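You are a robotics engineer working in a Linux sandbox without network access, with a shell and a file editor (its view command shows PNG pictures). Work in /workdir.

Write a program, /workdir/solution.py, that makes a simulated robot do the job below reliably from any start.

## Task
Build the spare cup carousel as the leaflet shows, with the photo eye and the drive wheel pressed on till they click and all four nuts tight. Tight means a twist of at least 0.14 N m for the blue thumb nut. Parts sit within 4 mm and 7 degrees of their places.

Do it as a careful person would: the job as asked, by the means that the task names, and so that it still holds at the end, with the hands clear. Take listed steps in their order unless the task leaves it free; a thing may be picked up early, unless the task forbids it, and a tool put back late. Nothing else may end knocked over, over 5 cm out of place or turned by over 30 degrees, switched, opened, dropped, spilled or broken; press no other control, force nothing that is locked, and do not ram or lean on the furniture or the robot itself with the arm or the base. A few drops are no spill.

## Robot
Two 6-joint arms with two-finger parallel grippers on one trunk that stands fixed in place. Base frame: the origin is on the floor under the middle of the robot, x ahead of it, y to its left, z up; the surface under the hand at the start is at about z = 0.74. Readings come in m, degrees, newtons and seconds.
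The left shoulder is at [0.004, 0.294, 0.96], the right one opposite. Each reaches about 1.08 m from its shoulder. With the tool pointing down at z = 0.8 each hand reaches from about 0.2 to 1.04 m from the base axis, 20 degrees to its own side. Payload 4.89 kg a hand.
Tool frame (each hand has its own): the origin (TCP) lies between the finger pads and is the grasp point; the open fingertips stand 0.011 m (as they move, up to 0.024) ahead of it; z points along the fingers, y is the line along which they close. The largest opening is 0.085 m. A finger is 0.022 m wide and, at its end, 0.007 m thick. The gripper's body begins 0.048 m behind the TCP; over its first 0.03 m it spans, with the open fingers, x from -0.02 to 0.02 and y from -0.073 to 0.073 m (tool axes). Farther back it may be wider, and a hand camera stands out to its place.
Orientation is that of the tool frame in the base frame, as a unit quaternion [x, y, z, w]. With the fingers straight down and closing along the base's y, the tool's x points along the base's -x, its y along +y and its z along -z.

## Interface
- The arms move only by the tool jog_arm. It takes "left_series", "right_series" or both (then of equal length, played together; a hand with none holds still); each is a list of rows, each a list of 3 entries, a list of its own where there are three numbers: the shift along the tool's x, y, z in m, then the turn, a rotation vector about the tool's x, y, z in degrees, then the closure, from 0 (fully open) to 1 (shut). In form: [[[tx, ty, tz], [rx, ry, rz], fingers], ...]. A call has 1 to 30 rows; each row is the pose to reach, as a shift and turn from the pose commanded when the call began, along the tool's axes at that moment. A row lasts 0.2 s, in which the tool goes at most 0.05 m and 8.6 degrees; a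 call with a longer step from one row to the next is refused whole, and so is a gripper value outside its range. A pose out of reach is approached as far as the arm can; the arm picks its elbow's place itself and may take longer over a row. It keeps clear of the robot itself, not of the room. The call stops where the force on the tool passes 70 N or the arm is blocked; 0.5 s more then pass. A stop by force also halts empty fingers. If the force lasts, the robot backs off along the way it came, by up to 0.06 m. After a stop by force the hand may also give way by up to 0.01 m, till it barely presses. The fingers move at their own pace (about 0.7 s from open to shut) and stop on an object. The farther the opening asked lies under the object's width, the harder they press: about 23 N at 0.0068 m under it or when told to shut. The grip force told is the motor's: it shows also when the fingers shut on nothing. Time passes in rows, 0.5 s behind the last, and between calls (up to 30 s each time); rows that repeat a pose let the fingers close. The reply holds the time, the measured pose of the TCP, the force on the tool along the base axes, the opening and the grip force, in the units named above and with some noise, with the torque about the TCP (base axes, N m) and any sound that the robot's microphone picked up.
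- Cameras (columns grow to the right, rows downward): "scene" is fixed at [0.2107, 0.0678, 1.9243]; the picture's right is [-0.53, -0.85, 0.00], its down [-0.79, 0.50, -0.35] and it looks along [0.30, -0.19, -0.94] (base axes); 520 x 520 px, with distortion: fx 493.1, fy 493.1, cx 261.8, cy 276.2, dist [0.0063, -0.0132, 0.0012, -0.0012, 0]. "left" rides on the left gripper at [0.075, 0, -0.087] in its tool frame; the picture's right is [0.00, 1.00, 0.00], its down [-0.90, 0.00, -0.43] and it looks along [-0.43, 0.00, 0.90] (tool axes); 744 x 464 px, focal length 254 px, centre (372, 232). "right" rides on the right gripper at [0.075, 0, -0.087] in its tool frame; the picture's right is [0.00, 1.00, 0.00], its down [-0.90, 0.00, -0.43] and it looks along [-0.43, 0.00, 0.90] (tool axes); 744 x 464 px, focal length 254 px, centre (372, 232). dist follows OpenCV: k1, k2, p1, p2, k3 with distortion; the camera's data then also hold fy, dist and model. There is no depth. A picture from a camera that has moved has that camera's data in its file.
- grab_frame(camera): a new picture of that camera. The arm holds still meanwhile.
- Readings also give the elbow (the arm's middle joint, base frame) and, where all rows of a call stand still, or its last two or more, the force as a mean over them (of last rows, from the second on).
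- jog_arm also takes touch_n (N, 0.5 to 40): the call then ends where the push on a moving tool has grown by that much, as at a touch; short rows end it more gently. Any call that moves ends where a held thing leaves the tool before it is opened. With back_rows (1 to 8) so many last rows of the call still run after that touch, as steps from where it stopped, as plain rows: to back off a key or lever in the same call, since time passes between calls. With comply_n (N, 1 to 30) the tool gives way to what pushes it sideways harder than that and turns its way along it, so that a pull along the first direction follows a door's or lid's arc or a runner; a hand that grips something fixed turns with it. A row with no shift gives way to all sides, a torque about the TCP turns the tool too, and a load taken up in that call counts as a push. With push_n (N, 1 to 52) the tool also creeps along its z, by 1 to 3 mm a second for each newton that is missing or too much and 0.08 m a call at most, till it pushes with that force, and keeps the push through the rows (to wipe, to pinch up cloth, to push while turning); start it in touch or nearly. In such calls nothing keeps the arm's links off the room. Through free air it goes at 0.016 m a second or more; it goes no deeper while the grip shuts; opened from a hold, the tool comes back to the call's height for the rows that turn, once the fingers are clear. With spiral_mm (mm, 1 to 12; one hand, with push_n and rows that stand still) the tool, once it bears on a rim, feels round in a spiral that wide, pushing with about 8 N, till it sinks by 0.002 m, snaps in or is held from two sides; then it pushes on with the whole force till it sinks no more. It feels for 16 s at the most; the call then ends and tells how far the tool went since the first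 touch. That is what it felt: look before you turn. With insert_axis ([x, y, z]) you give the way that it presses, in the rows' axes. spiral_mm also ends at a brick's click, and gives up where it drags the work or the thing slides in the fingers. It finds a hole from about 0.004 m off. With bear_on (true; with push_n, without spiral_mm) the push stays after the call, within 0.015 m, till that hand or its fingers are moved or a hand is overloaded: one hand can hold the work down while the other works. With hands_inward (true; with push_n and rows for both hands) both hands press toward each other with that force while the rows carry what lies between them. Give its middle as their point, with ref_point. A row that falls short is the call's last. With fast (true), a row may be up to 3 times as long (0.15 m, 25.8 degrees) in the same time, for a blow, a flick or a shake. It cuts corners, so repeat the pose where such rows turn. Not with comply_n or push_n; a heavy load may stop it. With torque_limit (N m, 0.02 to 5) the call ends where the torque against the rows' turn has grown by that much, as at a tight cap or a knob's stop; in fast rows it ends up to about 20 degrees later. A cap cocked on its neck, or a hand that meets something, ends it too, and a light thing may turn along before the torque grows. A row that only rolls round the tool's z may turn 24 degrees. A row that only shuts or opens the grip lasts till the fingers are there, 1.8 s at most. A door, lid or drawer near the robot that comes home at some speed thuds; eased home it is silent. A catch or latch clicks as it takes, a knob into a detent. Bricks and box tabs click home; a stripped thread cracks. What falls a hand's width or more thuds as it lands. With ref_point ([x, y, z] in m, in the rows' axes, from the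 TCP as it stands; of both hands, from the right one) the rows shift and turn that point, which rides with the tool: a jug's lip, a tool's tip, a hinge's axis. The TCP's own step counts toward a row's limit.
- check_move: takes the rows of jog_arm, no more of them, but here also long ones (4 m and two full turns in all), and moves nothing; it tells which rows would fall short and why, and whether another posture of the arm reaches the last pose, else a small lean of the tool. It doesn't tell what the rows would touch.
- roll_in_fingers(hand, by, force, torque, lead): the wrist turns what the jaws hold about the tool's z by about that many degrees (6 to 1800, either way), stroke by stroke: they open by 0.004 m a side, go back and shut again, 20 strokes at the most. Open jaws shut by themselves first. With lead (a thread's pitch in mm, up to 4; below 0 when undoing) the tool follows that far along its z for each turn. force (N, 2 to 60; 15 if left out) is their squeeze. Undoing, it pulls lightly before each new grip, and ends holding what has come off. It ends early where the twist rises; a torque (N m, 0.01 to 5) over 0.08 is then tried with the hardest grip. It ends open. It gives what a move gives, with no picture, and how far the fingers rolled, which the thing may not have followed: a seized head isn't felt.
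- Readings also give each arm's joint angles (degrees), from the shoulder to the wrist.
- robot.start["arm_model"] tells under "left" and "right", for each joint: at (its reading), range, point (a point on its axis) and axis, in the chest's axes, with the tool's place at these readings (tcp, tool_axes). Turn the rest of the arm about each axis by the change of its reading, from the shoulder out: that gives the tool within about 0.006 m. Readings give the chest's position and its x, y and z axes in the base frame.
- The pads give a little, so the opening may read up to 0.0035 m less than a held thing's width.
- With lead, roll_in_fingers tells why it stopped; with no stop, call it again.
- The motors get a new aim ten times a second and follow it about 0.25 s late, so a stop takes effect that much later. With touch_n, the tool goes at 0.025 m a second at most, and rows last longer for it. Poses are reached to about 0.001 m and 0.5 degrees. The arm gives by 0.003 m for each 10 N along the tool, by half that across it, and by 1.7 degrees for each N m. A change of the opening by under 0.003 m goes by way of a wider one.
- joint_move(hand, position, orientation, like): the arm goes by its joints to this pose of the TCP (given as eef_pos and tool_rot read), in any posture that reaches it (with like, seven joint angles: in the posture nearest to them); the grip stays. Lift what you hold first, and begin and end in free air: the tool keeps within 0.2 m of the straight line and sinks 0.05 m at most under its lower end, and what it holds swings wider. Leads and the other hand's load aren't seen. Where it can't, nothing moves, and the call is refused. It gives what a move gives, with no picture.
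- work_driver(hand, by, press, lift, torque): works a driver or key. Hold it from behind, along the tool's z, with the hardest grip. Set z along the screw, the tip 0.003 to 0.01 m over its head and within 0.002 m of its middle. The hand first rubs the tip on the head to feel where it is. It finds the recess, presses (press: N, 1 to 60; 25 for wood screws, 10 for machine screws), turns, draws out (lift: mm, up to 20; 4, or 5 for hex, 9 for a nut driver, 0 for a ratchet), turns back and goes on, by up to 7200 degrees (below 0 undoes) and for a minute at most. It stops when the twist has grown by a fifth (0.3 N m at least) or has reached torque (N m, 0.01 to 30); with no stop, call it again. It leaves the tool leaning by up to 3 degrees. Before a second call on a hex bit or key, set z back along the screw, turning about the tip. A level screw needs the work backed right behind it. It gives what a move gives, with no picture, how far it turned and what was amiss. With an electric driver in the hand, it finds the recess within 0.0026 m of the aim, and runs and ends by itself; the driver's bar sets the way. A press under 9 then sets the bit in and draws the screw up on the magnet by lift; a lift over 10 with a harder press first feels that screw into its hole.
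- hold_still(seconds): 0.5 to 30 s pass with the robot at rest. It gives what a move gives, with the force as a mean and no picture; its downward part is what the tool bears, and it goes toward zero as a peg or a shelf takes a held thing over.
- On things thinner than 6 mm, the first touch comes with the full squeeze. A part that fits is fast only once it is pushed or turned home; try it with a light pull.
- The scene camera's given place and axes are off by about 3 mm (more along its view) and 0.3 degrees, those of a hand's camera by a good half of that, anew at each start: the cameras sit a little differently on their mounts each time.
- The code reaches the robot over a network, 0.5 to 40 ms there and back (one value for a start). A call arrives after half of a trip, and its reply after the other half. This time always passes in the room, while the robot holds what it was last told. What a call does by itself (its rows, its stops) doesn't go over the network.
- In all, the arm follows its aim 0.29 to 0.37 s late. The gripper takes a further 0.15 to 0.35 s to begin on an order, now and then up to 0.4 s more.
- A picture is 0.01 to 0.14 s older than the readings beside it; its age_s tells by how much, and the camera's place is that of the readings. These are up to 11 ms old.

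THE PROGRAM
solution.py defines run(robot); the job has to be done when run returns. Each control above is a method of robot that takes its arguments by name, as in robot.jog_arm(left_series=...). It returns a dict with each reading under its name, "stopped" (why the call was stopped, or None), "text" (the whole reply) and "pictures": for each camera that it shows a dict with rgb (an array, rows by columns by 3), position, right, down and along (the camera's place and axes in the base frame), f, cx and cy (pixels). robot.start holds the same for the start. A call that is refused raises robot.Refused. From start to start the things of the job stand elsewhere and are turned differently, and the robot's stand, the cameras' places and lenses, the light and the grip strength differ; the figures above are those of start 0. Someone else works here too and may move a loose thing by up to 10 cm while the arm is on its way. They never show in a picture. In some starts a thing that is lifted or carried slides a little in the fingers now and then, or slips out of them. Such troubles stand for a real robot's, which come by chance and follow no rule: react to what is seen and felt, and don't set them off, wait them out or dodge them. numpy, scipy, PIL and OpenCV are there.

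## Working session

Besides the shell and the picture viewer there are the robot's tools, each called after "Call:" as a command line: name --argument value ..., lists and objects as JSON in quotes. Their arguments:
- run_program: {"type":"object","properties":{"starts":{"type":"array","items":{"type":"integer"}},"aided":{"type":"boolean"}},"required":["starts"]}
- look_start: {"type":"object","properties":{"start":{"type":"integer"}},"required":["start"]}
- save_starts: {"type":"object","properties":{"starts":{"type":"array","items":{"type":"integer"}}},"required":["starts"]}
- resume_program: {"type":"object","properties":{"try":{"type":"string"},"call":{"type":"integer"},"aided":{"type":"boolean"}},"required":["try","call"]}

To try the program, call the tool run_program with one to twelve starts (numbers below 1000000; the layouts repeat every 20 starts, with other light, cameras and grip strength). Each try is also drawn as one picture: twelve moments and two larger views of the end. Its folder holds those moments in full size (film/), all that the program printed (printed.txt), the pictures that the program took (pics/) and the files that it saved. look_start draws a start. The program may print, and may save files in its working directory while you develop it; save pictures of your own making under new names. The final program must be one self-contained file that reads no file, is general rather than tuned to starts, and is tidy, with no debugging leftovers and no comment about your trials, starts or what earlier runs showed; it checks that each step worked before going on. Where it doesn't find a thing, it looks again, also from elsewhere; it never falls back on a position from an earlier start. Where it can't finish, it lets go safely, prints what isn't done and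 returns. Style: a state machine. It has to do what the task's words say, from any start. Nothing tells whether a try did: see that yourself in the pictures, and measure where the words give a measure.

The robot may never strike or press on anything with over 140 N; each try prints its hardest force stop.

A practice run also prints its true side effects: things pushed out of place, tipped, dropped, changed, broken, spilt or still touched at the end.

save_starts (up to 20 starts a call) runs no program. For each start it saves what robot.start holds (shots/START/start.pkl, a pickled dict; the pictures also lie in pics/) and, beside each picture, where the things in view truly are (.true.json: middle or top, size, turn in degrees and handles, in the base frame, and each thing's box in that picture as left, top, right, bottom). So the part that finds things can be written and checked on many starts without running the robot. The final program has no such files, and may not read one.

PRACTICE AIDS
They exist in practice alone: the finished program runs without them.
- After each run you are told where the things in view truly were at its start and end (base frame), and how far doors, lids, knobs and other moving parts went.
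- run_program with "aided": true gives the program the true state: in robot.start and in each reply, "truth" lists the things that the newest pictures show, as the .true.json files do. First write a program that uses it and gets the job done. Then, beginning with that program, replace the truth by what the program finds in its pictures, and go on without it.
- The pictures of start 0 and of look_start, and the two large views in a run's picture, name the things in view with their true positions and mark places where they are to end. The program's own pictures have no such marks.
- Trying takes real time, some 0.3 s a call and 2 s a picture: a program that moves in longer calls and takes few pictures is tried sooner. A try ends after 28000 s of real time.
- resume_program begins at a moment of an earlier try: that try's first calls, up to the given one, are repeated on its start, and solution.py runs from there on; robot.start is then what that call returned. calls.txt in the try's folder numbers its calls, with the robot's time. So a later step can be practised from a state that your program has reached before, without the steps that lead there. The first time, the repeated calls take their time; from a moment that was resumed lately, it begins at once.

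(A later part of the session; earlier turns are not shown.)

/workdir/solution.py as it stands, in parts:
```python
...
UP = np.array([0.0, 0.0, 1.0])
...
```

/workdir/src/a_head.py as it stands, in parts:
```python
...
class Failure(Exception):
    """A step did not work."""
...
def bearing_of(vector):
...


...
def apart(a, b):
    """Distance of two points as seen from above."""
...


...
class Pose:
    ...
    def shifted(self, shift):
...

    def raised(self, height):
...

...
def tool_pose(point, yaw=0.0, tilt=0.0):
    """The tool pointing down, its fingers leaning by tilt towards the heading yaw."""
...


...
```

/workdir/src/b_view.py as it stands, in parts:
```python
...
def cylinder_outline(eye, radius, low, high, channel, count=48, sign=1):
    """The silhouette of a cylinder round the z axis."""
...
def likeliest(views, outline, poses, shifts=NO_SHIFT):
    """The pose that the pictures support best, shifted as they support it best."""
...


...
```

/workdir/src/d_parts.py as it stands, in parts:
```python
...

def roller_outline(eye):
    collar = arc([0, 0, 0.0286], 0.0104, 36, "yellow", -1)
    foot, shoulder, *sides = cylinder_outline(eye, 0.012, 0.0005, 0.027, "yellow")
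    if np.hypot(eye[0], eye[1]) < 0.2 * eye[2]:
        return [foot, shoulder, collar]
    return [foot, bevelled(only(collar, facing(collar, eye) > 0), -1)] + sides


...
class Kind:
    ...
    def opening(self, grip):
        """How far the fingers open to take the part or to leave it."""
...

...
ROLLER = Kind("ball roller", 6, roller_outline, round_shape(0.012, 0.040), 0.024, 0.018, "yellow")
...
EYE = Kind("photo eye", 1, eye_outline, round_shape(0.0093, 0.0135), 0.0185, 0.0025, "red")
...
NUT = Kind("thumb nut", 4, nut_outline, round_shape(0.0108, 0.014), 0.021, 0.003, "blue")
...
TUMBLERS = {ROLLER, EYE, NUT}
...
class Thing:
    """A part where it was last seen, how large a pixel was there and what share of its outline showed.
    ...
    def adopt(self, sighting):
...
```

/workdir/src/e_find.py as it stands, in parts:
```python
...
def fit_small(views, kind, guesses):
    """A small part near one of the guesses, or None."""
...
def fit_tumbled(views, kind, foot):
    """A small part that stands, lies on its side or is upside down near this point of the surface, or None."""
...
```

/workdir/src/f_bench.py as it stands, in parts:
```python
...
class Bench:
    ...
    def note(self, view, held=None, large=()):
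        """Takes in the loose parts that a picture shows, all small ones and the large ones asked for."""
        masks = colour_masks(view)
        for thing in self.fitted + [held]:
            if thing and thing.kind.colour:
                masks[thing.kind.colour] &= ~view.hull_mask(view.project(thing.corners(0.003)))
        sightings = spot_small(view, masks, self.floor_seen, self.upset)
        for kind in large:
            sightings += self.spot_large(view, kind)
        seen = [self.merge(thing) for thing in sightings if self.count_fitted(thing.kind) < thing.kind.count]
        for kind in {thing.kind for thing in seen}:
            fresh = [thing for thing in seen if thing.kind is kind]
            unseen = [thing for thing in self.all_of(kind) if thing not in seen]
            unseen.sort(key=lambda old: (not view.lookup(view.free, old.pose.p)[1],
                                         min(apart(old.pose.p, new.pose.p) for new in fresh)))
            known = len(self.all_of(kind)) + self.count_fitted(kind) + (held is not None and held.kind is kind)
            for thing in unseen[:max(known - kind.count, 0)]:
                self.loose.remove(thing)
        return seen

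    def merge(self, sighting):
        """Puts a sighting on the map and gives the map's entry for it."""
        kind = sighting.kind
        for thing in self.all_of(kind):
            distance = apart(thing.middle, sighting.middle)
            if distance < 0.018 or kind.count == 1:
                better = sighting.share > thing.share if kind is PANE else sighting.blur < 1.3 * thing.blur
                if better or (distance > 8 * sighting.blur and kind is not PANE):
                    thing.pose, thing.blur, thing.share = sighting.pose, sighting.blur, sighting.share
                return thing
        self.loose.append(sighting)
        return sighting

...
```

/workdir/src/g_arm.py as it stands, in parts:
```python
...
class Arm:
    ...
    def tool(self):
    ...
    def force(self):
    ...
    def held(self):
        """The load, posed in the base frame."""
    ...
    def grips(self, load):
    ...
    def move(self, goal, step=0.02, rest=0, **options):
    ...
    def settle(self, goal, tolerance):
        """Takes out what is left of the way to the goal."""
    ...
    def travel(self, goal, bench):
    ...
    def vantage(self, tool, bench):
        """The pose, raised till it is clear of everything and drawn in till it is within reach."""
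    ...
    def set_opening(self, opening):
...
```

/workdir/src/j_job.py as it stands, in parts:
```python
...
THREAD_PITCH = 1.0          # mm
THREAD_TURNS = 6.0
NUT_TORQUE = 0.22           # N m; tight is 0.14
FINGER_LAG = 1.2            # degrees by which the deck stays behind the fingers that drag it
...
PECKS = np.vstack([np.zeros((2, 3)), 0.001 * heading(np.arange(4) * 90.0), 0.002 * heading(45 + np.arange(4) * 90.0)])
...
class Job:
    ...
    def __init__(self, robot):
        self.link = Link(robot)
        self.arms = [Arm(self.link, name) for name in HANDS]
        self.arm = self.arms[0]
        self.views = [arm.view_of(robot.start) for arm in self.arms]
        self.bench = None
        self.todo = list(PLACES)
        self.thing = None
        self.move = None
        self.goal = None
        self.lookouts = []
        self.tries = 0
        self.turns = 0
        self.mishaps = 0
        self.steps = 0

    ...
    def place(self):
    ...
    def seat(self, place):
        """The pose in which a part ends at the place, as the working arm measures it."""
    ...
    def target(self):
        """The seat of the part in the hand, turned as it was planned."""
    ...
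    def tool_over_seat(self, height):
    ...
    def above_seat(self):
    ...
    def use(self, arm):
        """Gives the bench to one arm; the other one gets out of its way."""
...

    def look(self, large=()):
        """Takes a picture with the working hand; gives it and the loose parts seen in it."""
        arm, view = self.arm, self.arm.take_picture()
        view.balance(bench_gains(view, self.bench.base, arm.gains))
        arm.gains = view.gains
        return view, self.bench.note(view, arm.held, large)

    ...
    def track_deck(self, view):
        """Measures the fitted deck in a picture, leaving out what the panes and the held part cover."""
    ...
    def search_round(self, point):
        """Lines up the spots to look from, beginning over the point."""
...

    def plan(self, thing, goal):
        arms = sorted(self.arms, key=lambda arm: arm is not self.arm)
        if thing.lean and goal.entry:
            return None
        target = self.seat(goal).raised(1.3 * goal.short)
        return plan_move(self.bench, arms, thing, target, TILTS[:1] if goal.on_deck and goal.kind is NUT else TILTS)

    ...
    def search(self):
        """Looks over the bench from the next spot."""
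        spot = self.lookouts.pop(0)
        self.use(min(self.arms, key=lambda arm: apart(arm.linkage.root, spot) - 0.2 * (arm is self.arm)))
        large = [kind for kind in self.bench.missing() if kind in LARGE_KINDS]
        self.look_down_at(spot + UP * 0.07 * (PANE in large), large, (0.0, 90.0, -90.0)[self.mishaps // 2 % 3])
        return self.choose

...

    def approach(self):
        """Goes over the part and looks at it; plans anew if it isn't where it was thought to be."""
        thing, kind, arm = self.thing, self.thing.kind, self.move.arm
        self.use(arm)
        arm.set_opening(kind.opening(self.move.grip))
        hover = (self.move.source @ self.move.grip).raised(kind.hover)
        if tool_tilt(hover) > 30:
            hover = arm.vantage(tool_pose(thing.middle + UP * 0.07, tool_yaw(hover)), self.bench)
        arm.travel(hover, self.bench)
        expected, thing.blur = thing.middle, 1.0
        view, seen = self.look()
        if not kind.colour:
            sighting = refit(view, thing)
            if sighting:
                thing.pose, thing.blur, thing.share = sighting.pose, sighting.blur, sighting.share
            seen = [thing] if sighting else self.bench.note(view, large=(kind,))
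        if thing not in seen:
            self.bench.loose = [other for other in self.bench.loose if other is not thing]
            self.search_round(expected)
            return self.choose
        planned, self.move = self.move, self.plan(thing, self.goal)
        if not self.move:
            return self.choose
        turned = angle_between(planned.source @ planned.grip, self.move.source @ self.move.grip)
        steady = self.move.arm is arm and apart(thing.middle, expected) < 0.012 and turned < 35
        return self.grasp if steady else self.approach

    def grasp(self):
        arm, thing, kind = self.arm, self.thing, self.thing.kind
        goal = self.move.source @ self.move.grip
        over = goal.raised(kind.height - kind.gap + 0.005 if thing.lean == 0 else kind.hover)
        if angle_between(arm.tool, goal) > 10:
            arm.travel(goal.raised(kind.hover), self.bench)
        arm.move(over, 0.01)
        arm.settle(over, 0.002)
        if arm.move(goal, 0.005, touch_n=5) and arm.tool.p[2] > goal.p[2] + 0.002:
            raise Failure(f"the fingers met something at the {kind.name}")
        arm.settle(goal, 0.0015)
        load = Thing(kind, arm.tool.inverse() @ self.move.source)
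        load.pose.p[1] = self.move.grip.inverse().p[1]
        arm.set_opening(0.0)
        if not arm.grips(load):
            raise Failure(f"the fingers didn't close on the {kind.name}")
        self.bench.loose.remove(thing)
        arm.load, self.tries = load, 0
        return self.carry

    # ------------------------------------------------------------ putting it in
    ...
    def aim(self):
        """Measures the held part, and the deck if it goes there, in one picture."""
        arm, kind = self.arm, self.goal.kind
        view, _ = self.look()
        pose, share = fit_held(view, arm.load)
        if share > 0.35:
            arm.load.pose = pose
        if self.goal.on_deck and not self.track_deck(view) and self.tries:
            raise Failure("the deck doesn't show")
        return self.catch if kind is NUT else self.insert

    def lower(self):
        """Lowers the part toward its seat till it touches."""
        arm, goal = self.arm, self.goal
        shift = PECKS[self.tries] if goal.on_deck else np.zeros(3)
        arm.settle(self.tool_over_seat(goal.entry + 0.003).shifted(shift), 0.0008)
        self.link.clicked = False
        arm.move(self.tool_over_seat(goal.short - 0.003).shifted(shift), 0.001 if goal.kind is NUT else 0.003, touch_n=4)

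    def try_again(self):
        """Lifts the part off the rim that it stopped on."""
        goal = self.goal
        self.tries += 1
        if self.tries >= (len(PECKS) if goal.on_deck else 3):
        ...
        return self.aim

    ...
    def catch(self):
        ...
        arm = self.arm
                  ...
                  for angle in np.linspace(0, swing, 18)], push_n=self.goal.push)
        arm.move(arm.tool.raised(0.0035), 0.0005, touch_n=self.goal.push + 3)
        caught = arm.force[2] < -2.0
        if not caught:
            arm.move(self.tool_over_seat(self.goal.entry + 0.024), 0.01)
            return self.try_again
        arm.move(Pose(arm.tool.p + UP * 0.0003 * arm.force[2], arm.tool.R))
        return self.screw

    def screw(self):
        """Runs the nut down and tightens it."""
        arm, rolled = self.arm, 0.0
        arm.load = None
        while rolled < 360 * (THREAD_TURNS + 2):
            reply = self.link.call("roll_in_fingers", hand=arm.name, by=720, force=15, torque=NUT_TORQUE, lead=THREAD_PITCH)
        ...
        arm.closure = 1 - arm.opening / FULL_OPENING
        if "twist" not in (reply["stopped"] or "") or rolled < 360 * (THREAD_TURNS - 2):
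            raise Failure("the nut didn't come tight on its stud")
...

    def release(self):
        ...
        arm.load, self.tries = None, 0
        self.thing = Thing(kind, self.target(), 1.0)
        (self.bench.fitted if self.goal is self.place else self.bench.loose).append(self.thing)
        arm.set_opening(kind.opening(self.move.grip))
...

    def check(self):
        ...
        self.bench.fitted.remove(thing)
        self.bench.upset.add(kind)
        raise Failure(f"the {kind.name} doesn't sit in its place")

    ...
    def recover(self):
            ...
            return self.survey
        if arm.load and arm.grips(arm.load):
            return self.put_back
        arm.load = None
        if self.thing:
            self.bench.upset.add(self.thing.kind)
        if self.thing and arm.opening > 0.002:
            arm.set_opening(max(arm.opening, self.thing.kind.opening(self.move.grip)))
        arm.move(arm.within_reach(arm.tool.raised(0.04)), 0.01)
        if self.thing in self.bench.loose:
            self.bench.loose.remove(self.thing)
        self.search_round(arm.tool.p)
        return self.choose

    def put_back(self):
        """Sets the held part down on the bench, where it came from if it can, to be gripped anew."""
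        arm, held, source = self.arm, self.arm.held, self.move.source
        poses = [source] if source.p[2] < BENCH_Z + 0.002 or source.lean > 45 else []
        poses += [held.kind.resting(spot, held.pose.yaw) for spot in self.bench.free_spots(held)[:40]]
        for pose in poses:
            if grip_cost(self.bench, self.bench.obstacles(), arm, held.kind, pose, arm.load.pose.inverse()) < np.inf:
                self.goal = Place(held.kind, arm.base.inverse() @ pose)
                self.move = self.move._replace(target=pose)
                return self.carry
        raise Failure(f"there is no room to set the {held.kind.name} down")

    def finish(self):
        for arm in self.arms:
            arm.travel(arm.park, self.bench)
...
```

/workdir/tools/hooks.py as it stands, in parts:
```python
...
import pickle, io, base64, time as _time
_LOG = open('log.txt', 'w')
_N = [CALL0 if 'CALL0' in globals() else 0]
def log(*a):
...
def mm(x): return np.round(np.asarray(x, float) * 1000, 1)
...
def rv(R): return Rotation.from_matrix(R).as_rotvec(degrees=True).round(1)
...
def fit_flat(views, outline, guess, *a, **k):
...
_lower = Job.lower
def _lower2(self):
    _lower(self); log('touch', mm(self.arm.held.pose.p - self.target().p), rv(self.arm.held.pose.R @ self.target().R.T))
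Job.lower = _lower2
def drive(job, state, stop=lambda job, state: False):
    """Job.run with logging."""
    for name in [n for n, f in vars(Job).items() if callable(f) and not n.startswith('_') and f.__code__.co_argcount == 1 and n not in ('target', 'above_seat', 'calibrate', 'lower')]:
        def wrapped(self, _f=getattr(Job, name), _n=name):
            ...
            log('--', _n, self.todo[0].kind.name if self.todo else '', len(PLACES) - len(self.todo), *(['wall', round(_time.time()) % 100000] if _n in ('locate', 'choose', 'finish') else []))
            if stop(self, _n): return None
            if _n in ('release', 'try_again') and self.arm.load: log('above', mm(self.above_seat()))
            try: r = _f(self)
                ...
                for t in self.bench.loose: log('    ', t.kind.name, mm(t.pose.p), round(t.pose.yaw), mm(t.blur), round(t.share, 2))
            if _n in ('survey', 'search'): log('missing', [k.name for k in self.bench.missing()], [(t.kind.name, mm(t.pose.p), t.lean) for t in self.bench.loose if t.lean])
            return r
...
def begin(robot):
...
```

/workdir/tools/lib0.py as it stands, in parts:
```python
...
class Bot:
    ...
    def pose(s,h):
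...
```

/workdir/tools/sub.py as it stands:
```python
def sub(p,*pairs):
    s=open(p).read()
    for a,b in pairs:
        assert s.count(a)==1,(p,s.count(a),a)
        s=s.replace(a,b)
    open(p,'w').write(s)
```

```bash
cd /workdir && cat > /tmp/ed.py <<'EOF'
exec(open('/workdir/tools/sub.py').read())
sub('src/d_parts.py',('''def roller_outline(eye):
''','''def roller_outline(eye):
    if np.hypot(eye[0], eye[1]) > 1.6 * eye[2]:
        return cylinder_outline(eye, 0.0116, 0.0, 0.0285, "yellow")
'''))
sub('src/f_bench.py',('self.merge(thing) for','self.merge(view, thing) for'),
('''    def merge(self, sighting):''','''    def merge(self, view, sighting):'''),
('''            if distance < 0.018 or kind.count == 1:
''','''            if sighting.doubtful and not thing.doubtful and distance < 0.008:
                sighting = fit_small([view], kind, [thing.pose]) or thing
            if distance < 0.018 or kind.count == 1:
'''),
('thing.pose, thing.blur, thing.share = sighting.pose, sighting.blur, sighting.share','thing.adopt(sighting)'))
sub('src/j_job.py',('thing.pose, thing.blur, thing.share = sighting.pose, sighting.blur, sighting.share','thing.adopt(sighting)'),
('''        self.lookouts = []
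        options =''','''        self.thing = next((thing for thing in things if thing.doubtful), None)
        if self.thing:
            return self.inspect
        self.lookouts = []
        options ='''),
('''    def approach(self):
''','''    def inspect(self):
        """Looks at a part that may have tumbled from three sides, to tell how it lies."""
        thing, views = self.thing, []
        arm = self.use_nearest(thing.middle)
        arm.set_opening(0.04)
        for yaw in bearing_of(thing.middle - arm.linkage.root) + np.array([-110.0, 0.0, 110.0]):
            arm.travel(arm.vantage(tool_pose(thing.middle + UP * 0.06, yaw), self.bench), self.bench)
            views.append(self.look()[0])
        sighting = fit_tumbled(views, thing.kind, thing.foot)
        if sighting:
            thing.adopt(sighting)
            return self.choose
        return self.miss(thing)

    def miss(self, thing):
        """Takes a part that isn't where it was seen off the map."""
        self.bench.loose = [other for other in self.bench.loose if other is not thing]
        self.search_round(thing.middle)
        return self.choose

    def approach(self):
'''),
('''            self.bench.loose = [other for other in self.bench.loose if other is not thing]
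            self.search_round(expected)
            return self.choose
''','''            return self.miss(thing)
        if thing.doubtful:
            return self.inspect
'''),
('''        self.use(min(self.arms, key=lambda arm: apart(arm.linkage.root, spot) - 0.2 * (arm is self.arm)))
''','''        self.use_nearest(spot)
'''),
('''    def look(self, large=()):''','''    def use_nearest(self, point):
        self.use(min(self.arms, key=lambda arm: apart(arm.linkage.root, point) - 0.12 * (arm is self.arm)))
        return self.arm

    def look(self, large=()):'''),
('''        self.thing = Thing(kind, self.target(), 1.0)
''','''        self.thing = Thing(kind, self.target(), 1.0, doubtful=kind in self.bench.upset & TUMBLERS)
'''),
('''        if arm.load and arm.grips(arm.load):
            return self.put_back
        arm.load = None
        if self.thing:
            self.bench.upset.add(self.thing.kind)
        if self.thing and arm.opening > 0.002:
            arm.set_opening(max(arm.opening, self.thing.kind.opening(self.move.grip)))
''','''        if self.thing:
            self.bench.upset.add(self.thing.kind)
        if arm.load and arm.grips(arm.load):
            return self.put_back
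        arm.load = None
        if self.thing and self.move and arm.opening > 0.002:
            arm.set_opening(max(arm.opening, self.thing.kind.opening(self.move.grip)))
'''),
('''        self.bench.upset.add(kind)
        raise''','''        raise'''))
EOF
python3 /tmp/ed.py && python3 /tmp/a13.py lm | grep roller; cat tools/dbuild.sh; ls runs/015_start0/*.bin; tail -2 runs/015_start0/calls.txt; for s in 7 8; do grep -h -n "FAIL" runs/0*_start$s/log.txt | head -12; done
```

```text
0 ball roller 90 ok0.93 ok0.99 ok1.00 ok1.00 ok0.88
1 ball roller 90 ok1.00 ok1.00 ok0.95 ok0.88 ok1.00
0 ball roller 90 ok0.98 ok0.98 ok0.98 ok0.98
1 ball roller 90 ok0.92 ok0.92 ok0.92 ok0.92
#!/bin/bash
# dbuild.sh main.py [state.bin]   -> dev build with hooks
cd /workdir; cat src/[a-y]_*.py > solution.py
if [ -n "$2" ]; then python3 - "$2" >> solution.py <<'P'
import sys,base64,re
print("\nSTATE=%r\nCALL0=%d\nSTATE_TAG=%r"%(base64.b64encode(open(sys.argv[1],'rb').read()).decode(),int(re.search(r'state_(\d+)',sys.argv[1]).group(1)),re.search(r'state_\d+_(\w+)',sys.argv[1]).group(1)))
P
fi
cat tools/hooks.py "$1" >> solution.py; python3 -m py_compile solution.py && wc -l solution.py
runs/015_start0/state_023_choose.bin
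runs/015_start0/state_275_choose.bin
274 574.1 s grab_frame
275 578.3 s jog_arm
65:FAIL the right arm was stopped on its way: stopped in row 7 (right hand): the held thing left the tool; the commanded pose is now the measured one
208:FAIL the ball roller slipped out of the fingers
703:FAIL the drum pane doesn't go in
57:FAIL the right arm was stopped on its way: stopped in row 24 (right hand): the held thing left the tool; the commanded pose is now the measured one
68:FAIL the ball roller isn't where it was
85:FAIL the right arm was stopped on its way: stopped in row 13 (right hand): the held thing left the tool; the commanded pose is now the measured one
138:FAIL the ball roller doesn't go in
212:FAIL the ball roller slipped out of the fingers
737:FAIL the drum pane doesn't go in
```

```bash
cd /workdir && python3 - <<'EOF'
s=open('src/j_job.py').read()
a=s.index('    def miss(self'); b=s.index('    def approach(self')
m=s[a:b]; s=s[:a]+s[b:]
m=m.replace('''        """Takes a part that isn't where it was seen off the map."""
''','''        """Takes a part off the map and lines up the search for it."""
''').replace('        return self.choose\n','').replace('def miss','def forget')
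a=s.index('    def plan(self'); s=s[:a]+m+s[a:]
s=s.replace('''            thing.adopt(sighting)
            return self.choose
        return self.miss(thing)
''','''            thing.adopt(sighting)
        else:
            self.forget(thing)
        return self.choose
''').replace('''            return self.miss(thing)
''','''            self.forget(thing)
            return self.choose
''')
open('src/j_job.py','w').write(s)
s=open('tools/hooks.py').read()
s=s.replace("'calibrate', 'lower')]","'calibrate', 'lower', 'deck_play')]").replace("            if _n in ('survey', 'search'):","            if _n == 'inspect': log('lies', mm(self.thing.middle), self.thing.lean, round(bearing_of(self.thing.pose.R[:, 2])), round(self.thing.share, 2), self.thing in self.bench.loose)\n            if _n in ('survey', 'search'):")
open('tools/hooks.py','w').write(s)
EOF
cat > /tmp/e2.py <<'EOF'
def run(robot):
    job,state=begin(robot); B=job.bench
    B.upset|={ROLLER,EYE,NUT}; B.loose=[t for t in B.loose if not t.lean]
    job.search_round(B.base@[0.1,-0.3,0]); drive(job,'choose')
EOF
tools/dbuild.sh /tmp/e2.py runs/015_start0/state_275_choose.bin
```

```text
2169 solution.py
```

Call:
resume_program --try "015_start0" --call 275

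```text
start 0: the program ran to its end; ended at 3538 s after 1167 calls; force stops 0; side effects: none; picture: runs/016_start0/film.png
truly, at the start (base frame, m): yellow ball roller middle [0.77, -0.52, 0.76], turned -32.0 degrees; yellow ball roller middle [0.543, -0.446, 0.76], turned -40.0 degrees; yellow ball roller middle [0.591, -0.407, 0.76], turned -104.0 degrees; yellow ball roller middle [0.486, -0.311, 0.76], turned 32.0 degrees; yellow ball roller middle [0.493, -0.46, 0.76], turned 49.0 degrees; yellow ball roller middle [0.6, -0.234, 0.76], turned -49.0 degrees; ball bearing middle [0.528, -0.231, 0.747], turned 123.0 degrees; green gear motor middle [0.473, -0.07, 0.757], turned 100.0 degrees; carousel deck middle [0.645, 0.361, 0.758], turned 133.0 degrees; hub ring middle [0.774, -0.208, 0.746], turned 85.0 degrees; curved drum pane middle [0.745, -0.382, 0.825], turned 0.0 degrees; curved drum pane middle [0.745, -0.418, 0.825], turned 0.0 degrees; curved drum pane middle [0.745, -0.454, 0.825], turned 0.0 degrees; red photo eye middle [0.558, -0.343, 0.747], turned 66.0 degrees; orange drive wheel middle [0.67, -0.319, 0.747], turned -106.0 degrees; blue thumb nut middle [0.665, -0.551, 0.747], turned 147.0 degrees
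truly, at the end (base frame, m): carousel deck middle [0.645, -0.025, 0.796], turned -97.0 degrees; hub ring middle [0.645, -0.025, 0.801], turned 83.0 degrees; curved drum pane middle [0.745, -0.382, 0.825], turned 0.0 degrees; curved drum pane middle [0.745, -0.418, 0.825], turned 0.0 degrees; curved drum pane middle [0.745, -0.454, 0.825], turned 0.0 degrees; red photo eye middle [0.645, -0.026, 0.801], turned 142.0 degrees; blue thumb nut middle [0.624, -0.287, 0.747], turned -37.0 degrees; blue thumb nut middle [0.609, -0.053, 0.82], turned 20.0 degrees; blue thumb nut middle [0.616, 0.012, 0.814], turned 67.0 degrees; blue thumb nut middle [0.681, 0.004, 0.814], turned 166.0 degrees; carousel leaflet middle [0.964, 0.051, 0.873], turned -90.0 degrees
Mishap: the thumb nut slipped out of the fingers
Not done: thumb nut, thumb nut, drum pane, drum pane, drum pane
```

```bash
cd /workdir; cat tools/sum.sh; grep -n -E "^(-- (inspect|recover|give_up|search)|lies|plan|FAIL|missing)" runs/016_start0/log.txt | cut -c1-150 | awk 'NR<=75'; wc -l runs/016_start0/log.txt
```

```text
#!/bin/bash
# sum.sh dir : one line per part
python3 - "$1" <<'P'
import sys,re
out=''
for l in open(sys.argv[1]+'/log.txt'):
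    l=re.sub(r'\s+',' ',l.strip()).replace('[ ','[').replace(' ]',']')
    if l.startswith('plan'): out+='\n'+cur+' '+re.sub(r'plan (.)\w+ tilt (\S+) cost \S+ from \[(\d+)\S* (-?\d+)\S* \S+ lean (\d+) (\w)\w+',r'\1\2 (\3,\4) \5\6',l).replace(' 0F','')
    elif l.startswith('-- choose'): cur=l.split()[-4][:4]+l.split()[-3]
    elif l.startswith('held'): out+=' h'+re.sub(r'held (\[.*?\]) (\[.*?\]) (\S+).*',r'\1\2\3' if cur[:4] in('pane','deck','ring') else r'\1\3',l).replace('[0. 0. 0.]','')
    elif l.startswith('touch'): out+=' t'+re.sub(r'touch (\[.*?\]).*',r'\1',l)
    elif l.startswith('seen'): out+=' s'+l[5:]
    elif l.startswith('deck') and ('NONE' in l or cur[:4]=='pane'): out+=' d'+re.sub(r'deck .* yaw ','',l)
    elif l.startswith('FAIL'): out+=' '+l
    elif re.match(r'-- (turn_deck|press|search|put_back|give_up|finish)',l): out+=' <'+l.split()[1]+'>'
    elif 'rolled' in l: out+=' r'+re.search(r'rolled: (\d+)',l).group(1)
    elif 'heard' in l: out+=' ('+re.search(r'heard: (\w+)',l).group(1)+')'
    elif l.startswith('-- locate'): cur='loc'
    elif l.startswith('cal'): out+=' cal'+l.split()[-1]
    elif l.startswith('missing') and l!='missing [] []': out+=' '+l
print(out.replace('-0. ','0 ').replace('. ',' ').replace('.]',']').replace('-0]','0]'))
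P
2:-- search ball roller 0
6:missing ['ball roller', 'bearing', 'drive wheel'] [('photo eye', array([ 561.5, -285.7,  753.5]), 180.0), ('thumb nut', array([ 650.9, -214.6,  750.
8:-- search ball roller 0
12:missing ['ball roller', 'bearing', 'drive wheel'] [('photo eye', array([ 500.5, -145.8,  749.2]), 90.0), ('thumb nut', array([ 650.3, -214.6,  750.
14:-- search ball roller 0
18:missing ['ball roller', 'bearing', 'drive wheel'] [('photo eye', array([ 558. , -290. ,  753.5]), 180.0), ('thumb nut', array([ 653.3, -230.2,  750
20:-- search ball roller 0
24:missing ['ball roller', 'bearing', 'drive wheel'] [('photo eye', array([ 558. , -290. ,  753.5]), 180.0), ('thumb nut', array([ 653.3, -230.2,  750
26:-- search ball roller 0
30:missing [] [('photo eye', array([ 562.7, -285.3,  753.5]), 180.0), ('thumb nut', array([ 653.3, -230.2,  750.5]), 90.0), ('thumb nut', array([ 653.
32:-- inspect ball roller 0
40:lies [ 505.6 -403.   752. ] 90.0 30 0.84 True
42:plan right tilt 0 cost 2.5 from [ 488.3 -412.9  752. ] lean 90 STOPOVER [ 506.  -393.3  752. ]
60:-- inspect ball roller 0
69:lies [ 505.  -372.7  752. ] 90.0 90 0.95 True
71:plan right tilt -45 cost 1.91 from [ 505.  -392.7  752. ] lean 90 STOPOVER [ 536.  -343.3  740. ]
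91:-- inspect ball roller 0
100:lies [ 536.2 -342.4  760. ] 0.0 0 0.7 True
102:plan right tilt 0 cost 0.53 from [ 600.3 -232.6  740. ] lean 0 FINAL
130:plan right tilt 0 cost 0.54 from [ 484.8 -311.3  740. ] lean 0 FINAL
158:plan right tilt 0 cost 0.53 from [ 535.8 -343.1  740. ] lean 0 FINAL
187:plan right tilt 0 cost 0.55 from [ 591.1 -408.   740. ] lean 0 FINAL
215:plan right tilt 0 cost 0.53 from [ 542.4 -446.   740. ] lean 0 FINAL
242:plan right tilt 0 cost 1.51 from [ 771.2 -521.3  740. ] lean 0 FINAL
270:plan right tilt 0 cost 0.66 from [ 487. -241.  740.] lean 0 FINAL
313:-- inspect photo eye 7
321:lies [ 562.5 -286.1  746.7] 180.0 0 0.93 True
323:plan right tilt -45 cost 0.53 from [ 562.5 -286.1  753.5] lean 180 STOPOVER [ 556.6 -286.   749.2]
341:-- inspect photo eye 7
349:lies [ 561.9 -284.9  749.2] 90.0 0 0.73 True
351:plan right tilt -45 cost 0.56 from [ 555.2 -284.9  749.2] lean 90 STOPOVER [ 563.3 -256.   740. ]
369:-- inspect photo eye 7
377:lies [ 563.4 -254.9  746.8] 0.0 0 0.94 True
379:plan right tilt 0 cost 0.86 from [ 563.4 -254.9  740. ] lean 0 FINAL
407:plan right tilt 0 cost 1.63 from [473.3 -70.  740. ] lean 0 FINAL
435:plan right tilt 0 cost 0.7 from [ 482.6 -153.8  740. ] lean 0 FINAL
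463:plan left tilt 0 cost 1.76 from [641.8 362.3 740. ] lean 0 FINAL
494:plan right tilt 0 cost 1.26 from [ 774.7 -211.5  740. ] lean 0 FINAL
524:-- inspect thumb nut 12
532:lies [ 652.3 -223.3  750.5] 90.0 101 0.73 True
534:-- inspect thumb nut 12
543:lies [ 653.9 -554.7  747. ] 180.0 0 0.73 True
545:plan right tilt -45 cost 0.55 from [ 653.9 -554.7  754. ] lean 180 STOPOVER [ 647.8 -554.5  750.5]
563:-- inspect thumb nut 12
571:lies [ 654.5 -555.5  750.5] 90.0 -1 0.72 True
573:plan right tilt 0 cost 1.57 from [ 653.6 -230.2  750.5] lean 90 STOPOVER [ 647.8 -224.5  750.5]
591:-- inspect thumb nut 12
599:lies [ 653.1 -223.8  750.5] 90.0 -1 0.72 True
601:plan right tilt -45 cost 0.84 from [ 646.1 -223.8  750.5] lean 90 STOPOVER [ 654.8 -224.5  740. ]
619:-- inspect thumb nut 12
627:lies [ 653.6 -224.6  747. ] 0.0 0 0.69 True
629:plan right tilt -45 cost 0.57 from [ 647.5 -555.4  750.5] lean 90 STOPOVER [ 624.8 -284.5  740. ]
649:-- inspect thumb nut 12
657:lies [ 623.3 -286.   747. ] 0.0 0 0.72 True
659:plan right tilt 0 cost 1.05 from [541.2 132.7 740. ] lean 0 FINAL
695:plan right tilt 0 cost 0.83 from [489.1 106.9 740. ] lean 0 FINAL
731:plan right tilt 0 cost 0.88 from [ 652.7 -224.2  740. ] lean 0 FINAL
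764:FAIL the thumb nut slipped out of the fingers
765:-- recover thumb nut 14
768:-- search thumb nut 14
772:missing [] []
774:-- inspect thumb nut 14
782:lies [604.3 -49.5 817.5] 90.0 -36 0.53 False
784:-- search thumb nut 14
788:missing [] []
790:-- inspect thumb nut 14
798:lies [608.4 -52.8 817.5] 90.0 147 0.6 False
800:-- search thumb nut 14
804:missing [] []
806:-- inspect thumb nut 14
814:lies [608.3 -52.8 817.5] 90.0 146 0.57 False
816:-- search thumb nut 14
820:missing [] []
822:-- inspect thumb nut 14
830:lies [605.4 -49.6 814. ] 0.0 0 0.53 False
1927 runs/016_start0/log.txt
```

```bash
cd /workdir && sed -n 676,694p runs/016_start0/log.txt | cut -c1-260; echo ...; sed -n 731,767p runs/016_start0/log.txt | cut -c1-260
```

```text
  #662 1405s jog_ r n6  p[675.8   6.7 844.9] F[-0.5  0.1 -0.9] T[-0.03  0.01 -0.01] w21.2 g23 
  #663 1406s jog_ r n2  p[676.7   7.6 845.4] F[1.  0.3 0.2] T[ 0.   -0.02 -0.03] w21.2 g23 
  #664 1408s jog_ r n15 {'touch_n': 4} p[677.2   7.3 840.2] F[-1.5 -1.1  0.8] T[0.06 0.01 0.02] w20.9 g23 stopped in row 7 (right hand): TOUCH
touch [0.7 0.4 5.8] [-0.  0.  0.]
  #665 1412s jog_ r n18 {'push_n': 4} p[676.8   7.7 839.9] F[ 2.7 -1.3  2.6] T[-0.04  0.04 -0.01] w20.9 g23 
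  #666 1414s jog_ r n7 {'touch_n': 7} p[676.1   7.9 840.1] F[ 2.7 -0.9 -2.6] T[ 0.01 -0.03  0.02] w20.9 g23 
  #667 1415s jog_ r n1  p[676.4   8.4 840.1] F[-0.6 -1.5 -1.8] T[ 0.   -0.01  0.05] w20.9 g23 
-- screw thumb nut 12
  #668 1465s roll r n0 {'by': 720, 'force': 15, 'torque': 0.22, 'lead': 1.0} p[677.1   7.5 838.9] F[ 0.  -0.1  0.8] T[-0.03 -0.01  0.03] w32.8 g0 fingers rolled: 720.0 | strokes: 5
  #669 1515s roll r n0 {'by': 720, 'force': 15, 'torque': 0.22, 'lead': 1.0} p[678.    6.2 837.5] F[-0.2  0.1 -0.2] T[-0.04 -0.01 -0.04] w32.8 g0 fingers rolled: 720.0 | strokes: 5
  #670 1574s roll r n0 {'by': 720, 'force': 15, 'torque': 0.22, 'lead': 1.0} p[678.7   4.6 836.7] F[-0.2 -0.7  1.1] T[-0.04 -0.01 -0.02] w32.8 g0 fingers rolled: 648.0 | strokes: 6 | stopped: the twist at the wrist rose to the torque asked for
-- release thumb nut 12
  #671 1576s jog_ r n2  p[678.7   4.6 836.8] F[-0.6  0.1 -0.8] T[-0.01  0.03  0.  ] w39.3 g0 
  #672 1577s jog_ r n4  p[677.7   4.8 867.9] F[-0.4 -0.1  0.3] T[ 0.    0.01 -0.02] w39.3 g0 
-- check thumb nut 12
  #673 PIC right
deck [-1.   0.1  0. ] yaw -4.9 0.72
seen [ 0.1 -0.2  0. ] 0.0 0.81
-- choose thumb nut 13 wall 93386
...
plan right tilt 0 cost 0.88 from [ 652.7 -224.2  740. ] lean 0 FINAL
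-- approach thumb nut 14
  #695 1770s jog_ r n2  p[613.    8.5 867.2] F[ 0.3  0.5 -0.3] T[0.   0.02 0.01] w39.6 g0 
  #696 1774s jog_ r n15  p[ 654.  -223.8  798. ] F[ 0.2 -1.   0.9] T[ 0.02 -0.01  0.  ] w39.6 g0 
  #697 PIC right
-- approach thumb nut 14
  #698 1775s jog_ r n2  p[ 654.1 -223.7  798. ] F[ 0.4 -0.3  0.6] T[-0.01  0.01 -0.02] w39.6 g0 
  #699 1780s jog_ r n24  p[ 654.4 -224.7  798.2] F[ 0.1 -0.7  0.2] T[-0.04  0.02  0.  ] w39.6 g0 
  #700 PIC right
-- approach thumb nut 14
  #701 1782s jog_ r n2  p[ 654.4 -224.7  798.2] F[ 0.6 -0.1  0. ] T[-0.04  0.    0.  ] w39.6 g0 
  #702 1787s jog_ r n24  p[ 653.  -224.5  797.9] F[-1.1 -0.1 -0.1] T[-0.05  0.    0.  ] w39.6 g0 
  #703 PIC right
-- grasp thumb nut 14
  #704 1789s jog_ r n2  p[ 652.9 -224.6  783.2] F[0.1 0.3 0.8] T[ 0.04 -0.01 -0.01] w39.6 g0 
  #705 1790s jog_ r n4 {'touch_n': 5} p[ 653.5 -225.3  766.8] F[-0.6  0.7 -0.7] T[-0.03  0.    0.01] w39.6 g0 
  #706 1792s jog_ r n2  p[ 652.5 -224.6  767.7] F[-1.  -0.3  0.1] T[ 0.   -0.01 -0.02] w39.6 g0 
  #707 1793s jog_ r n2  p[ 652.5 -224.6  767.7] F[-0.1  0.  -0.6] T[-0.05  0.02 -0.01] w21.7 g23 
-- carry thumb nut 14
  #708 1801s jog_ r n30  p[605.2 -55.7 866.5] F[1.  0.7 0.3] T[ 0.03  0.04 -0.01] w21.7 g23 
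  #709 1802s jog_ r n2  p[606.1 -54.3 866.7] F[ 0.1 -0.6 -0.1] T[-0.03 -0.01  0.01] w21.7 g23 
-- aim thumb nut 14
  #710 PIC right
held [ 0.6  0.7 -0. ] [0. 0. 0.] 0.76 free [ 2.8  0.9 -2.6] [ 0.1  2.4 -0. ] 0.87
deck [ 0.3 -0.1  0. ] yaw -7.9 0.84
-- catch thumb nut 14
  #711 1804s jog_ r n6  p[609.  -54.4 845.7] F[-0.1  0.5 -0.1] T[-0.01  0.    0.  ] w21.7 g23 
  #712 1805s jog_ r n2  p[607.2 -55.5 844.9] F[-0.9 -0.3  0.2] T[-0.02  0.01  0.  ] w21.7 g23 
  #713 1807s jog_ r n14 {'touch_n': 4} p[606.9 -54.7 840.6] F[ 0.2  0.3 -2.6] T[ 0.01 -0.06 -0.03] w21.7 g23 stopped in row 7 (right hand): TOUCH
touch [-0.4  0.4  5.9] [0.1 0.1 0.1]
  #714 1812s jog_ r n18 {'push_n': 4} p[606.7 -54.9 840. ] F[6.5 3.  2.3] T[ 0.02 -0.01  0.01] w21.3 g22 
  #715 1814s jog_ r n7 {'touch_n': 7} p[606.6 -54.5 840.1] F[ 4.5  1.9 -0.5] T[ 0.12 -0.09 -0.05] w21.3 g23 stopped in row 7 (right hand): TOUCH
  #716 1818s jog_ r n18  p[605.8 -55.6 864.6] F[ 0.5  0.2 -0.6] T[-0.03 -0.01 -0.04] w0.0 g18 stopped in row 18 (right hand): the held thing left the tool; the commanded pose is now the measured one
FAIL the thumb nut slipped out of the fingers
-- recover thumb nut 14
  #717 1820s jog_ r n5  p[606.  -56.3 904.4] F[ 0.2 -0.3 -0.1] T[0.02 0.   0.02] w0.0 g19 
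-- choose thumb nut 14 wall 93866
```

```bash
cd /workdir && python3 - <<'EOF'
import glob,re
for d in sorted(glob.glob('runs/01[0-6]_*')):
    L=open(d+'/log.txt').read().split('\n'); out=[]
    for i,l in enumerate(L):
        if "{'touch_n': 7}" in l:
            g=lambda s:[list(map(float,re.search(k+r'\[(.*?)\]',s).group(1).split())) for k in (' p',' F')]
            (p0,f0),(p1,f1)=g(L[i-1]),g(l); nx=[x for x in L[i:i+5] if x.startswith('--')][0].split()[1]
            t=[x for x in L[i-3:i] if x.startswith('touch')]
            out.append(f"dz{p1[2]-p0[2]:.1f} F{f1[2]:.1f} side{(f0[0]**2+f0[1]**2)**.5:.0f} {'T' if 'TOUCH' in l else '-'} {nx[:3]}")
    if out: print(d[5:],' | '.join(out))
EOF
```

```text
013_start1 dz0.1 F-5.4 side1 - scr | dz0.2 F-5.9 side3 - scr | dz0.1 F-5.2 side1 - scr | dz-0.2 F-4.1 side1 - scr
013_start2 dz0.1 F-4.7 side1 - scr | dz0.1 F-4.1 side5 - scr | dz-0.1 F-4.9 side1 - scr
013_start7 dz0.1 F-6.1 side1 - scr | dz0.1 F-4.5 side0 - scr | dz0.1 F-5.6 side2 - scr | dz0.1 F-5.6 side2 - scr
013_start8 dz0.1 F-3.4 side1 - scr | dz0.0 F-2.2 side1 - scr | dz0.1 F-2.7 side4 - scr | dz0.2 F-6.4 side2 - scr
014_start22 dz0.1 F-2.2 side2 - scr | dz-0.2 F-6.2 side1 - scr | dz0.0 F-2.8 side4 - scr | dz0.2 F-2.8 side3 - scr
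016_start0 dz0.2 F-2.6 side3 - scr | dz-0.1 F-3.2 side6 - scr | dz0.1 F-0.5 side7 T rec
```

```bash
cd /workdir && for k in deck "hub ring" "gear motor" "drum pane"; do grep -A2 -h -- "-- carry $k" runs/013_start1/log.txt runs/014_start22/log.txt | grep -o "F\[.*\] T" | head -3 | tr '\n' ' '; echo $k; done; grep -n "^716\|^717" runs/016_start0/calls.txt; ls runs/016_start0/*.bin | sed -n 20,40p | tr '\n' ' '
```

```text
F[ 0.3 -0.4 -6.5] T F[-0.3  0.8 -5.4] T F[-0.3 -0.4 -6.4] T deck
F[-0.8  0.6 -3.2] T F[ 0.1  0.1 -3.2] T hub ring
F[ 0.9  0.1 -1.8] T F[ 0.  -0.8 -1. ] T F[ 0.3  0.3 -0.3] T gear motor
F[-0.7  0.  -0.5] T F[-0.3 -0.3 -0.5] T F[ 0.1  0.  -1.3] T drum pane
716:716 1817.9 s jog_arm
717:717 1819.6 s jog_arm
runs/016_start0/state_1097_choose.bin runs/016_start0/state_1100_choose.bin runs/016_start0/state_1107_choose.bin runs/016_start0/state_1110_choose.bin runs/016_start0/state_1117_choose.bin runs/016_start0/state_1120_choose.bin runs/016_start0/state_1127_choose.bin runs/016_start0/state_1130_choose.bin runs/016_start0/state_1137_choose.bin runs/016_start0/state_1140_choose.bin runs/016_start0/state_1147_choose.bin runs/016_start0/state_1150_choose.bin runs/016_start0/state_1157_choose.bin runs/016_start0/state_1160_choose.bin runs/016_start0/state_1167_choose.bin runs/016_start0/state_1170_choose.bin runs/016_start0/state_1177_choose.bin runs/016_start0/state_1180_choose.bin runs/016_start0/state_1187_choose.bin runs/016_start0/state_1190_choose.bin runs/016_start0/state_1197_choose.bin 
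```

```bash
cd /workdir && cat > /tmp/ed.py <<'EOF'
exec(open('/workdir/tools/sub.py').read())
s=open('src/j_job.py').read()
a=s.index('    def forget(self'); b=s.index('    def plan(self'); s=s[:a]+s[b:]
a=s.index('    def lower(self'); b=s.index('    def try_again(self'); s=s[:a]+s[b:]
open('src/j_job.py','w').write(s)
sub('src/j_job.py',('''        if sighting:
            thing.adopt(sighting)
        else:
            self.forget(thing)
        return self.choose
''','''        if not sighting:
            raise Failure(f"it doesn't show how the {thing.kind.name} lies")
        thing.adopt(sighting)
        return self.choose
'''),('''            self.forget(thing)
            return self.choose
''','''            raise Failure(f"the {kind.name} is no longer where it was")
'''),
('''        return self.catch if kind is NUT else self.insert
''','''        return self.lower

    def lower(self):
        """Lowers the part toward its seat till it touches."""
        arm, goal = self.arm, self.goal
        shift = PECKS[self.tries] if goal.on_deck else np.zeros(3)
        arm.settle(self.tool_over_seat(goal.entry + 0.003).shifted(shift), 0.0008)
        self.link.clicked = False
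        arm.move(self.tool_over_seat(goal.short - 0.003).shifted(shift), 0.001 if goal.kind is NUT else 0.003, touch_n=4)
        return self.catch if goal.kind is NUT else self.insert
'''),
('''        arm, kind = self.arm, self.goal.kind
        view, _ = self.look()
        pose, share = fit_held''','''        arm = self.arm
        view, _ = self.look()
        pose, share = fit_held'''),
('''        arm, goal = self.arm, self.goal
        self.lower()
''','''        arm, goal = self.arm, self.goal
'''),
('''        arm = self.arm
        self.lower()
''','''        arm = self.arm
'''),
('''        arm.move(arm.tool.raised(0.0035), 0.0005, touch_n=self.goal.push + 3)
        caught = arm.force[2] < -2.0
        if not caught:
            arm.move(self.tool_over_seat(self.goal.entry + 0.024), 0.01)
            return self.try_again
''','''        started = arm.tool
        arm.move(started.raised(0.0035), 0.0005, touch_n=self.goal.push + 3)
        if arm.tool.p[2] - started.p[2] > 0.0012:
            return self.try_again
'''),
('''        arm, rolled = self.arm, 0.0
''','''        arm, rolled, turns = self.arm, 0.0, self.above_seat() * 1000 / THREAD_PITCH
'''),('360 * (THREAD_TURNS + 2)','360 * (turns + 4)'),('360 * (THREAD_TURNS - 2)','360 * (turns - 3)'),('THREAD_TURNS = 6.0\n',''),
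('''        arm.load, self.tries = load, 0
        return self.carry
''','''        arm.load, self.tries = load, 0
        return self.catch if kind is NUT and apart(thing.pose.p, self.seat(self.place).p) < 0.003 else self.carry
'''),
('''        if self.thing in self.bench.loose:
            self.bench.loose.remove(self.thing)
        self.search_round(arm.tool.p)
        return self.choose
''','''        if self.thing in self.bench.loose:
            self.bench.loose.remove(self.thing)
        self.search_round(arm.tool.p)
        at_stud = self.todo and self.place.kind is NUT and apart(arm.tool.p, self.seat(self.place).p) < 0.01
        return self.look_at_stud if at_stud else self.choose

    def look_at_stud(self):
        """Takes hold of the nut again if it has stayed on its stud."""
        self.arm.set_opening(NUT.opening(self.move.grip))
        view, _ = self.look()
        self.track_deck(view)
        guess = likeliest([view], nut_outline, [self.target().raised(height) for height in np.arange(0, 0.008, 0.0005)])
        pose, share = fit_flat([view], nut_outline, guess, reaches=(2, 1.5), least=5)
        if share < 0.55 or apart(pose.p, guess.p) > 0.002:
            return self.choose
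        self.thing, self.move = Thing(NUT, guess), self.move._replace(source=guess)
        self.bench.loose = [thing for thing in self.bench.loose if apart(thing.middle, guess.p) > 0.018] + [self.thing]
        return self.grasp
'''))
s=open('tools/hooks.py').read()
s=s.replace('''    _lower(self); log('touch', mm(self.arm.held.pose.p - self.target().p), rv(self.arm.held.pose.R @ self.target().R.T))
''','''    r = _lower(self); log('touch', mm(self.arm.held.pose.p - self.target().p), rv(self.arm.held.pose.R @ self.target().R.T)); return r
''').replace("            if stop(self, _n): return None","            if stop(self, _n): return None\n            if _time.time() - _T0 > WALL and _n == 'choose': print('WALL'); return None").replace("_LOG = open","_T0 = _time.time(); WALL = 2700\n_LOG = open").replace("if _n == 'inspect': log","if _n == 'inspect' and r: log")
open('tools/hooks.py','w').write(s)
EOF
python3 /tmp/ed.py; ls runs/016_start0/ | grep -E "state_7[01]"; cat > /tmp/m.py <<'EOF'
def run(robot):
    job,state=begin(robot); drive(job,state)
EOF
tools/dbuild.sh /tmp/m.py runs/016_start0/state_716_recover.bin
```

```text
state_709_aim.bin
state_716_recover.bin
state_717_choose.bin
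2173 solution.py
```

```bash
cd /workdir && python3 - <<'EOF'
exec(open('/workdir/tools/sub.py').read())
sub('src/j_job.py',('''        at_stud = self.todo and self.place.kind is NUT and apart(arm.tool.p, self.seat(self.place).p) < 0.01
''','''        at_stud = self.goal in self.todo and self.goal.kind is NUT and apart(arm.tool.p, self.target().p) < 0.01
'''))
EOF
tools/dbuild.sh /tmp/m.py runs/016_start0/state_716_recover.bin
```

```text
2173 solution.py
```

Call:
resume_program --try "016_start0" --call 716

```text
start 0: the program ran to its end; ended at 2284 s after 80 calls; force stops 0; side effects: none; picture: runs/017_start0/film.png
truly, at the start (base frame, m): yellow ball roller middle [0.77, -0.52, 0.76], turned -32.0 degrees; yellow ball roller middle [0.543, -0.446, 0.76], turned -40.0 degrees; yellow ball roller middle [0.591, -0.407, 0.76], turned -104.0 degrees; yellow ball roller middle [0.486, -0.311, 0.76], turned 32.0 degrees; yellow ball roller middle [0.493, -0.46, 0.76], turned 49.0 degrees; yellow ball roller middle [0.6, -0.234, 0.76], turned -49.0 degrees; ball bearing middle [0.528, -0.231, 0.747], turned 123.0 degrees; green gear motor middle [0.473, -0.07, 0.757], turned 100.0 degrees; carousel deck middle [0.645, 0.361, 0.758], turned 133.0 degrees; hub ring middle [0.774, -0.208, 0.746], turned 85.0 degrees; curved drum pane middle [0.745, -0.382, 0.825], turned 0.0 degrees; curved drum pane middle [0.745, -0.418, 0.825], turned 0.0 degrees; curved drum pane middle [0.745, -0.454, 0.825], turned 0.0 degrees; red photo eye middle [0.558, -0.343, 0.747], turned 66.0 degrees; orange drive wheel middle [0.67, -0.319, 0.747], turned -106.0 degrees; blue thumb nut middle [0.665, -0.551, 0.747], turned 147.0 degrees
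truly, at the end (base frame, m): green gear motor middle [0.645, -0.092, 0.769], turned -90.0 degrees; carousel deck middle [0.645, -0.027, 0.796], turned -92.0 degrees; hub ring middle [0.645, -0.028, 0.801], turned 89.0 degrees; curved drum pane middle [0.708, 0.075, 0.875], turned 149.0 degrees; curved drum pane middle [0.745, -0.418, 0.825], turned 0.0 degrees; curved drum pane middle [0.745, -0.454, 0.825], turned 0.0 degrees; red photo eye middle [0.645, -0.026, 0.801], turned 142.0 degrees; blue thumb nut middle [0.677, -0.061, 0.814], turned -44.0 degrees; blue thumb nut middle [0.612, -0.059, 0.814], turned 19.0 degrees; blue thumb nut middle [0.613, 0.006, 0.814], turned 73.0 degrees; blue thumb nut middle [0.678, 0.004, 0.814], turned 171.0 degrees; carousel leaflet middle [0.964, 0.051, 0.873], turned -90.0 degrees
WALL
```

```bash
cd /workdir; sed -n 1,24p runs/017_start0/log.txt | cut -c1-200; grep wall runs/017_start0/log.txt; tools/sum.sh runs/017_start0 2>&1 | tail -4; uptime
```

```text
-- recover thumb nut 14
  #717 1820s jog_ r n5  p[605.9 -56.1 904. ] F[-0.3 -0.3  0.8] T[ 0.01 -0.02 -0.03] w0.0 g18 
-- look_at_stud thumb nut 14
  #718 1821s jog_ r n2  p[605.9 -56.1 904. ] F[-1.1 -0.1  0.1] T[ 0.01 -0.02  0.01] w39.2 g0 
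  #719 PIC right
deck [0.6 2.8 0. ] yaw -6.7 0.8
-- grasp thumb nut 14
  #720 1824s jog_ r n7  p[608.4 -51.9 873.2] F[-0.4  0.1  0. ] T[ 0.03 -0.02 -0.01] w39.2 g0 
  #721 1825s jog_ r n2  p[606.6 -52.9 857.6] F[ 0.2 -0.2 -0.8] T[ 0.01 -0.01  0.01] w39.2 g0 
  #722 1827s jog_ r n4 {'touch_n': 5} p[607.2 -52.3 841.7] F[-0.1 -0.4  0. ] T[-0.02  0.02  0.03] w39.2 g0 
  #723 1828s jog_ r n2  p[607.1 -53.  841.6] F[ 1.  -2.4  0.5] T[-0.06  0.01  0.  ] w22.2 g23 
-- catch thumb nut 14
  #724 1833s jog_ r n18 {'push_n': 4} p[608.  -51.5 841.4] F[1.3 0.4 3.2] T[-0.02 -0.13  0.  ] w22.2 g22 
  #725 1835s jog_ r n7 {'touch_n': 7} p[608.  -52.  841.5] F[ 0.1  0.  -2.2] T[ 0.02 -0.02  0.04] w22.2 g23 
  #726 1836s jog_ r n1  p[608.  -52.  841.5] F[-1.1 -0.1  0.6] T[-0.02  0.    0.  ] w22.2 g23 
-- screw thumb nut 14
  #727 1888s roll r n0 {'by': 720, 'force': 15, 'torque': 0.22, 'lead': 1.0} p[607.  -52.2 839.2] F[0.1 0.  0. ] T[ 0.01 -0.03 -0.01] w33.8 g0 fingers rolled: 720.0 | strokes: 5
  #728 1939s roll r n0 {'by': 720, 'force': 15, 'torque': 0.22, 'lead': 1.0} p[607.2 -52.3 837.6] F[0.1 0.  0.1] T[-0.04  0.    0.  ] w33.8 g0 fingers rolled: 720.0 | strokes: 5
  #729 1999s roll r n0 {'by': 720, 'force': 15, 'torque': 0.22, 'lead': 1.0} p[606.7 -49.2 836.6] F[ 0.   0.6 -0.3] T[ 0.03  0.01 -0.02] w33.1 g0 fingers rolled: 661.0 | strokes: 6 | stopped: the twis
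-- release thumb nut 14
  #730 2000s jog_ r n2  p[606.7 -49.1 836.6] F[-0.7 -0.2 -0.4] T[ 0.01 -0.02  0.02] w39.4 g0 
  #731 2002s jog_ r n4  p[606.2 -49.9 867.6] F[0.1 1.2 0. ] T[ 0.02 -0.02 -0.02] w39.4 g0 
-- check thumb nut 14
  #732 PIC right
-- choose thumb nut 15 wall 98393
-- choose thumb nut 15 wall 98435
-- choose drum pane 16 wall 98878
-- choose drum pane 16 wall 98918
-- choose drum pane 17 wall 99001
Traceback (most recent call last):
  File "<stdin>", line 10, in <module>
NameError: name 'cur' is not defined. Did you mean: 'chr'?
 04:11:41 up  9:57,  0 users,  load average: 0.00, 0.00, 0.00
```

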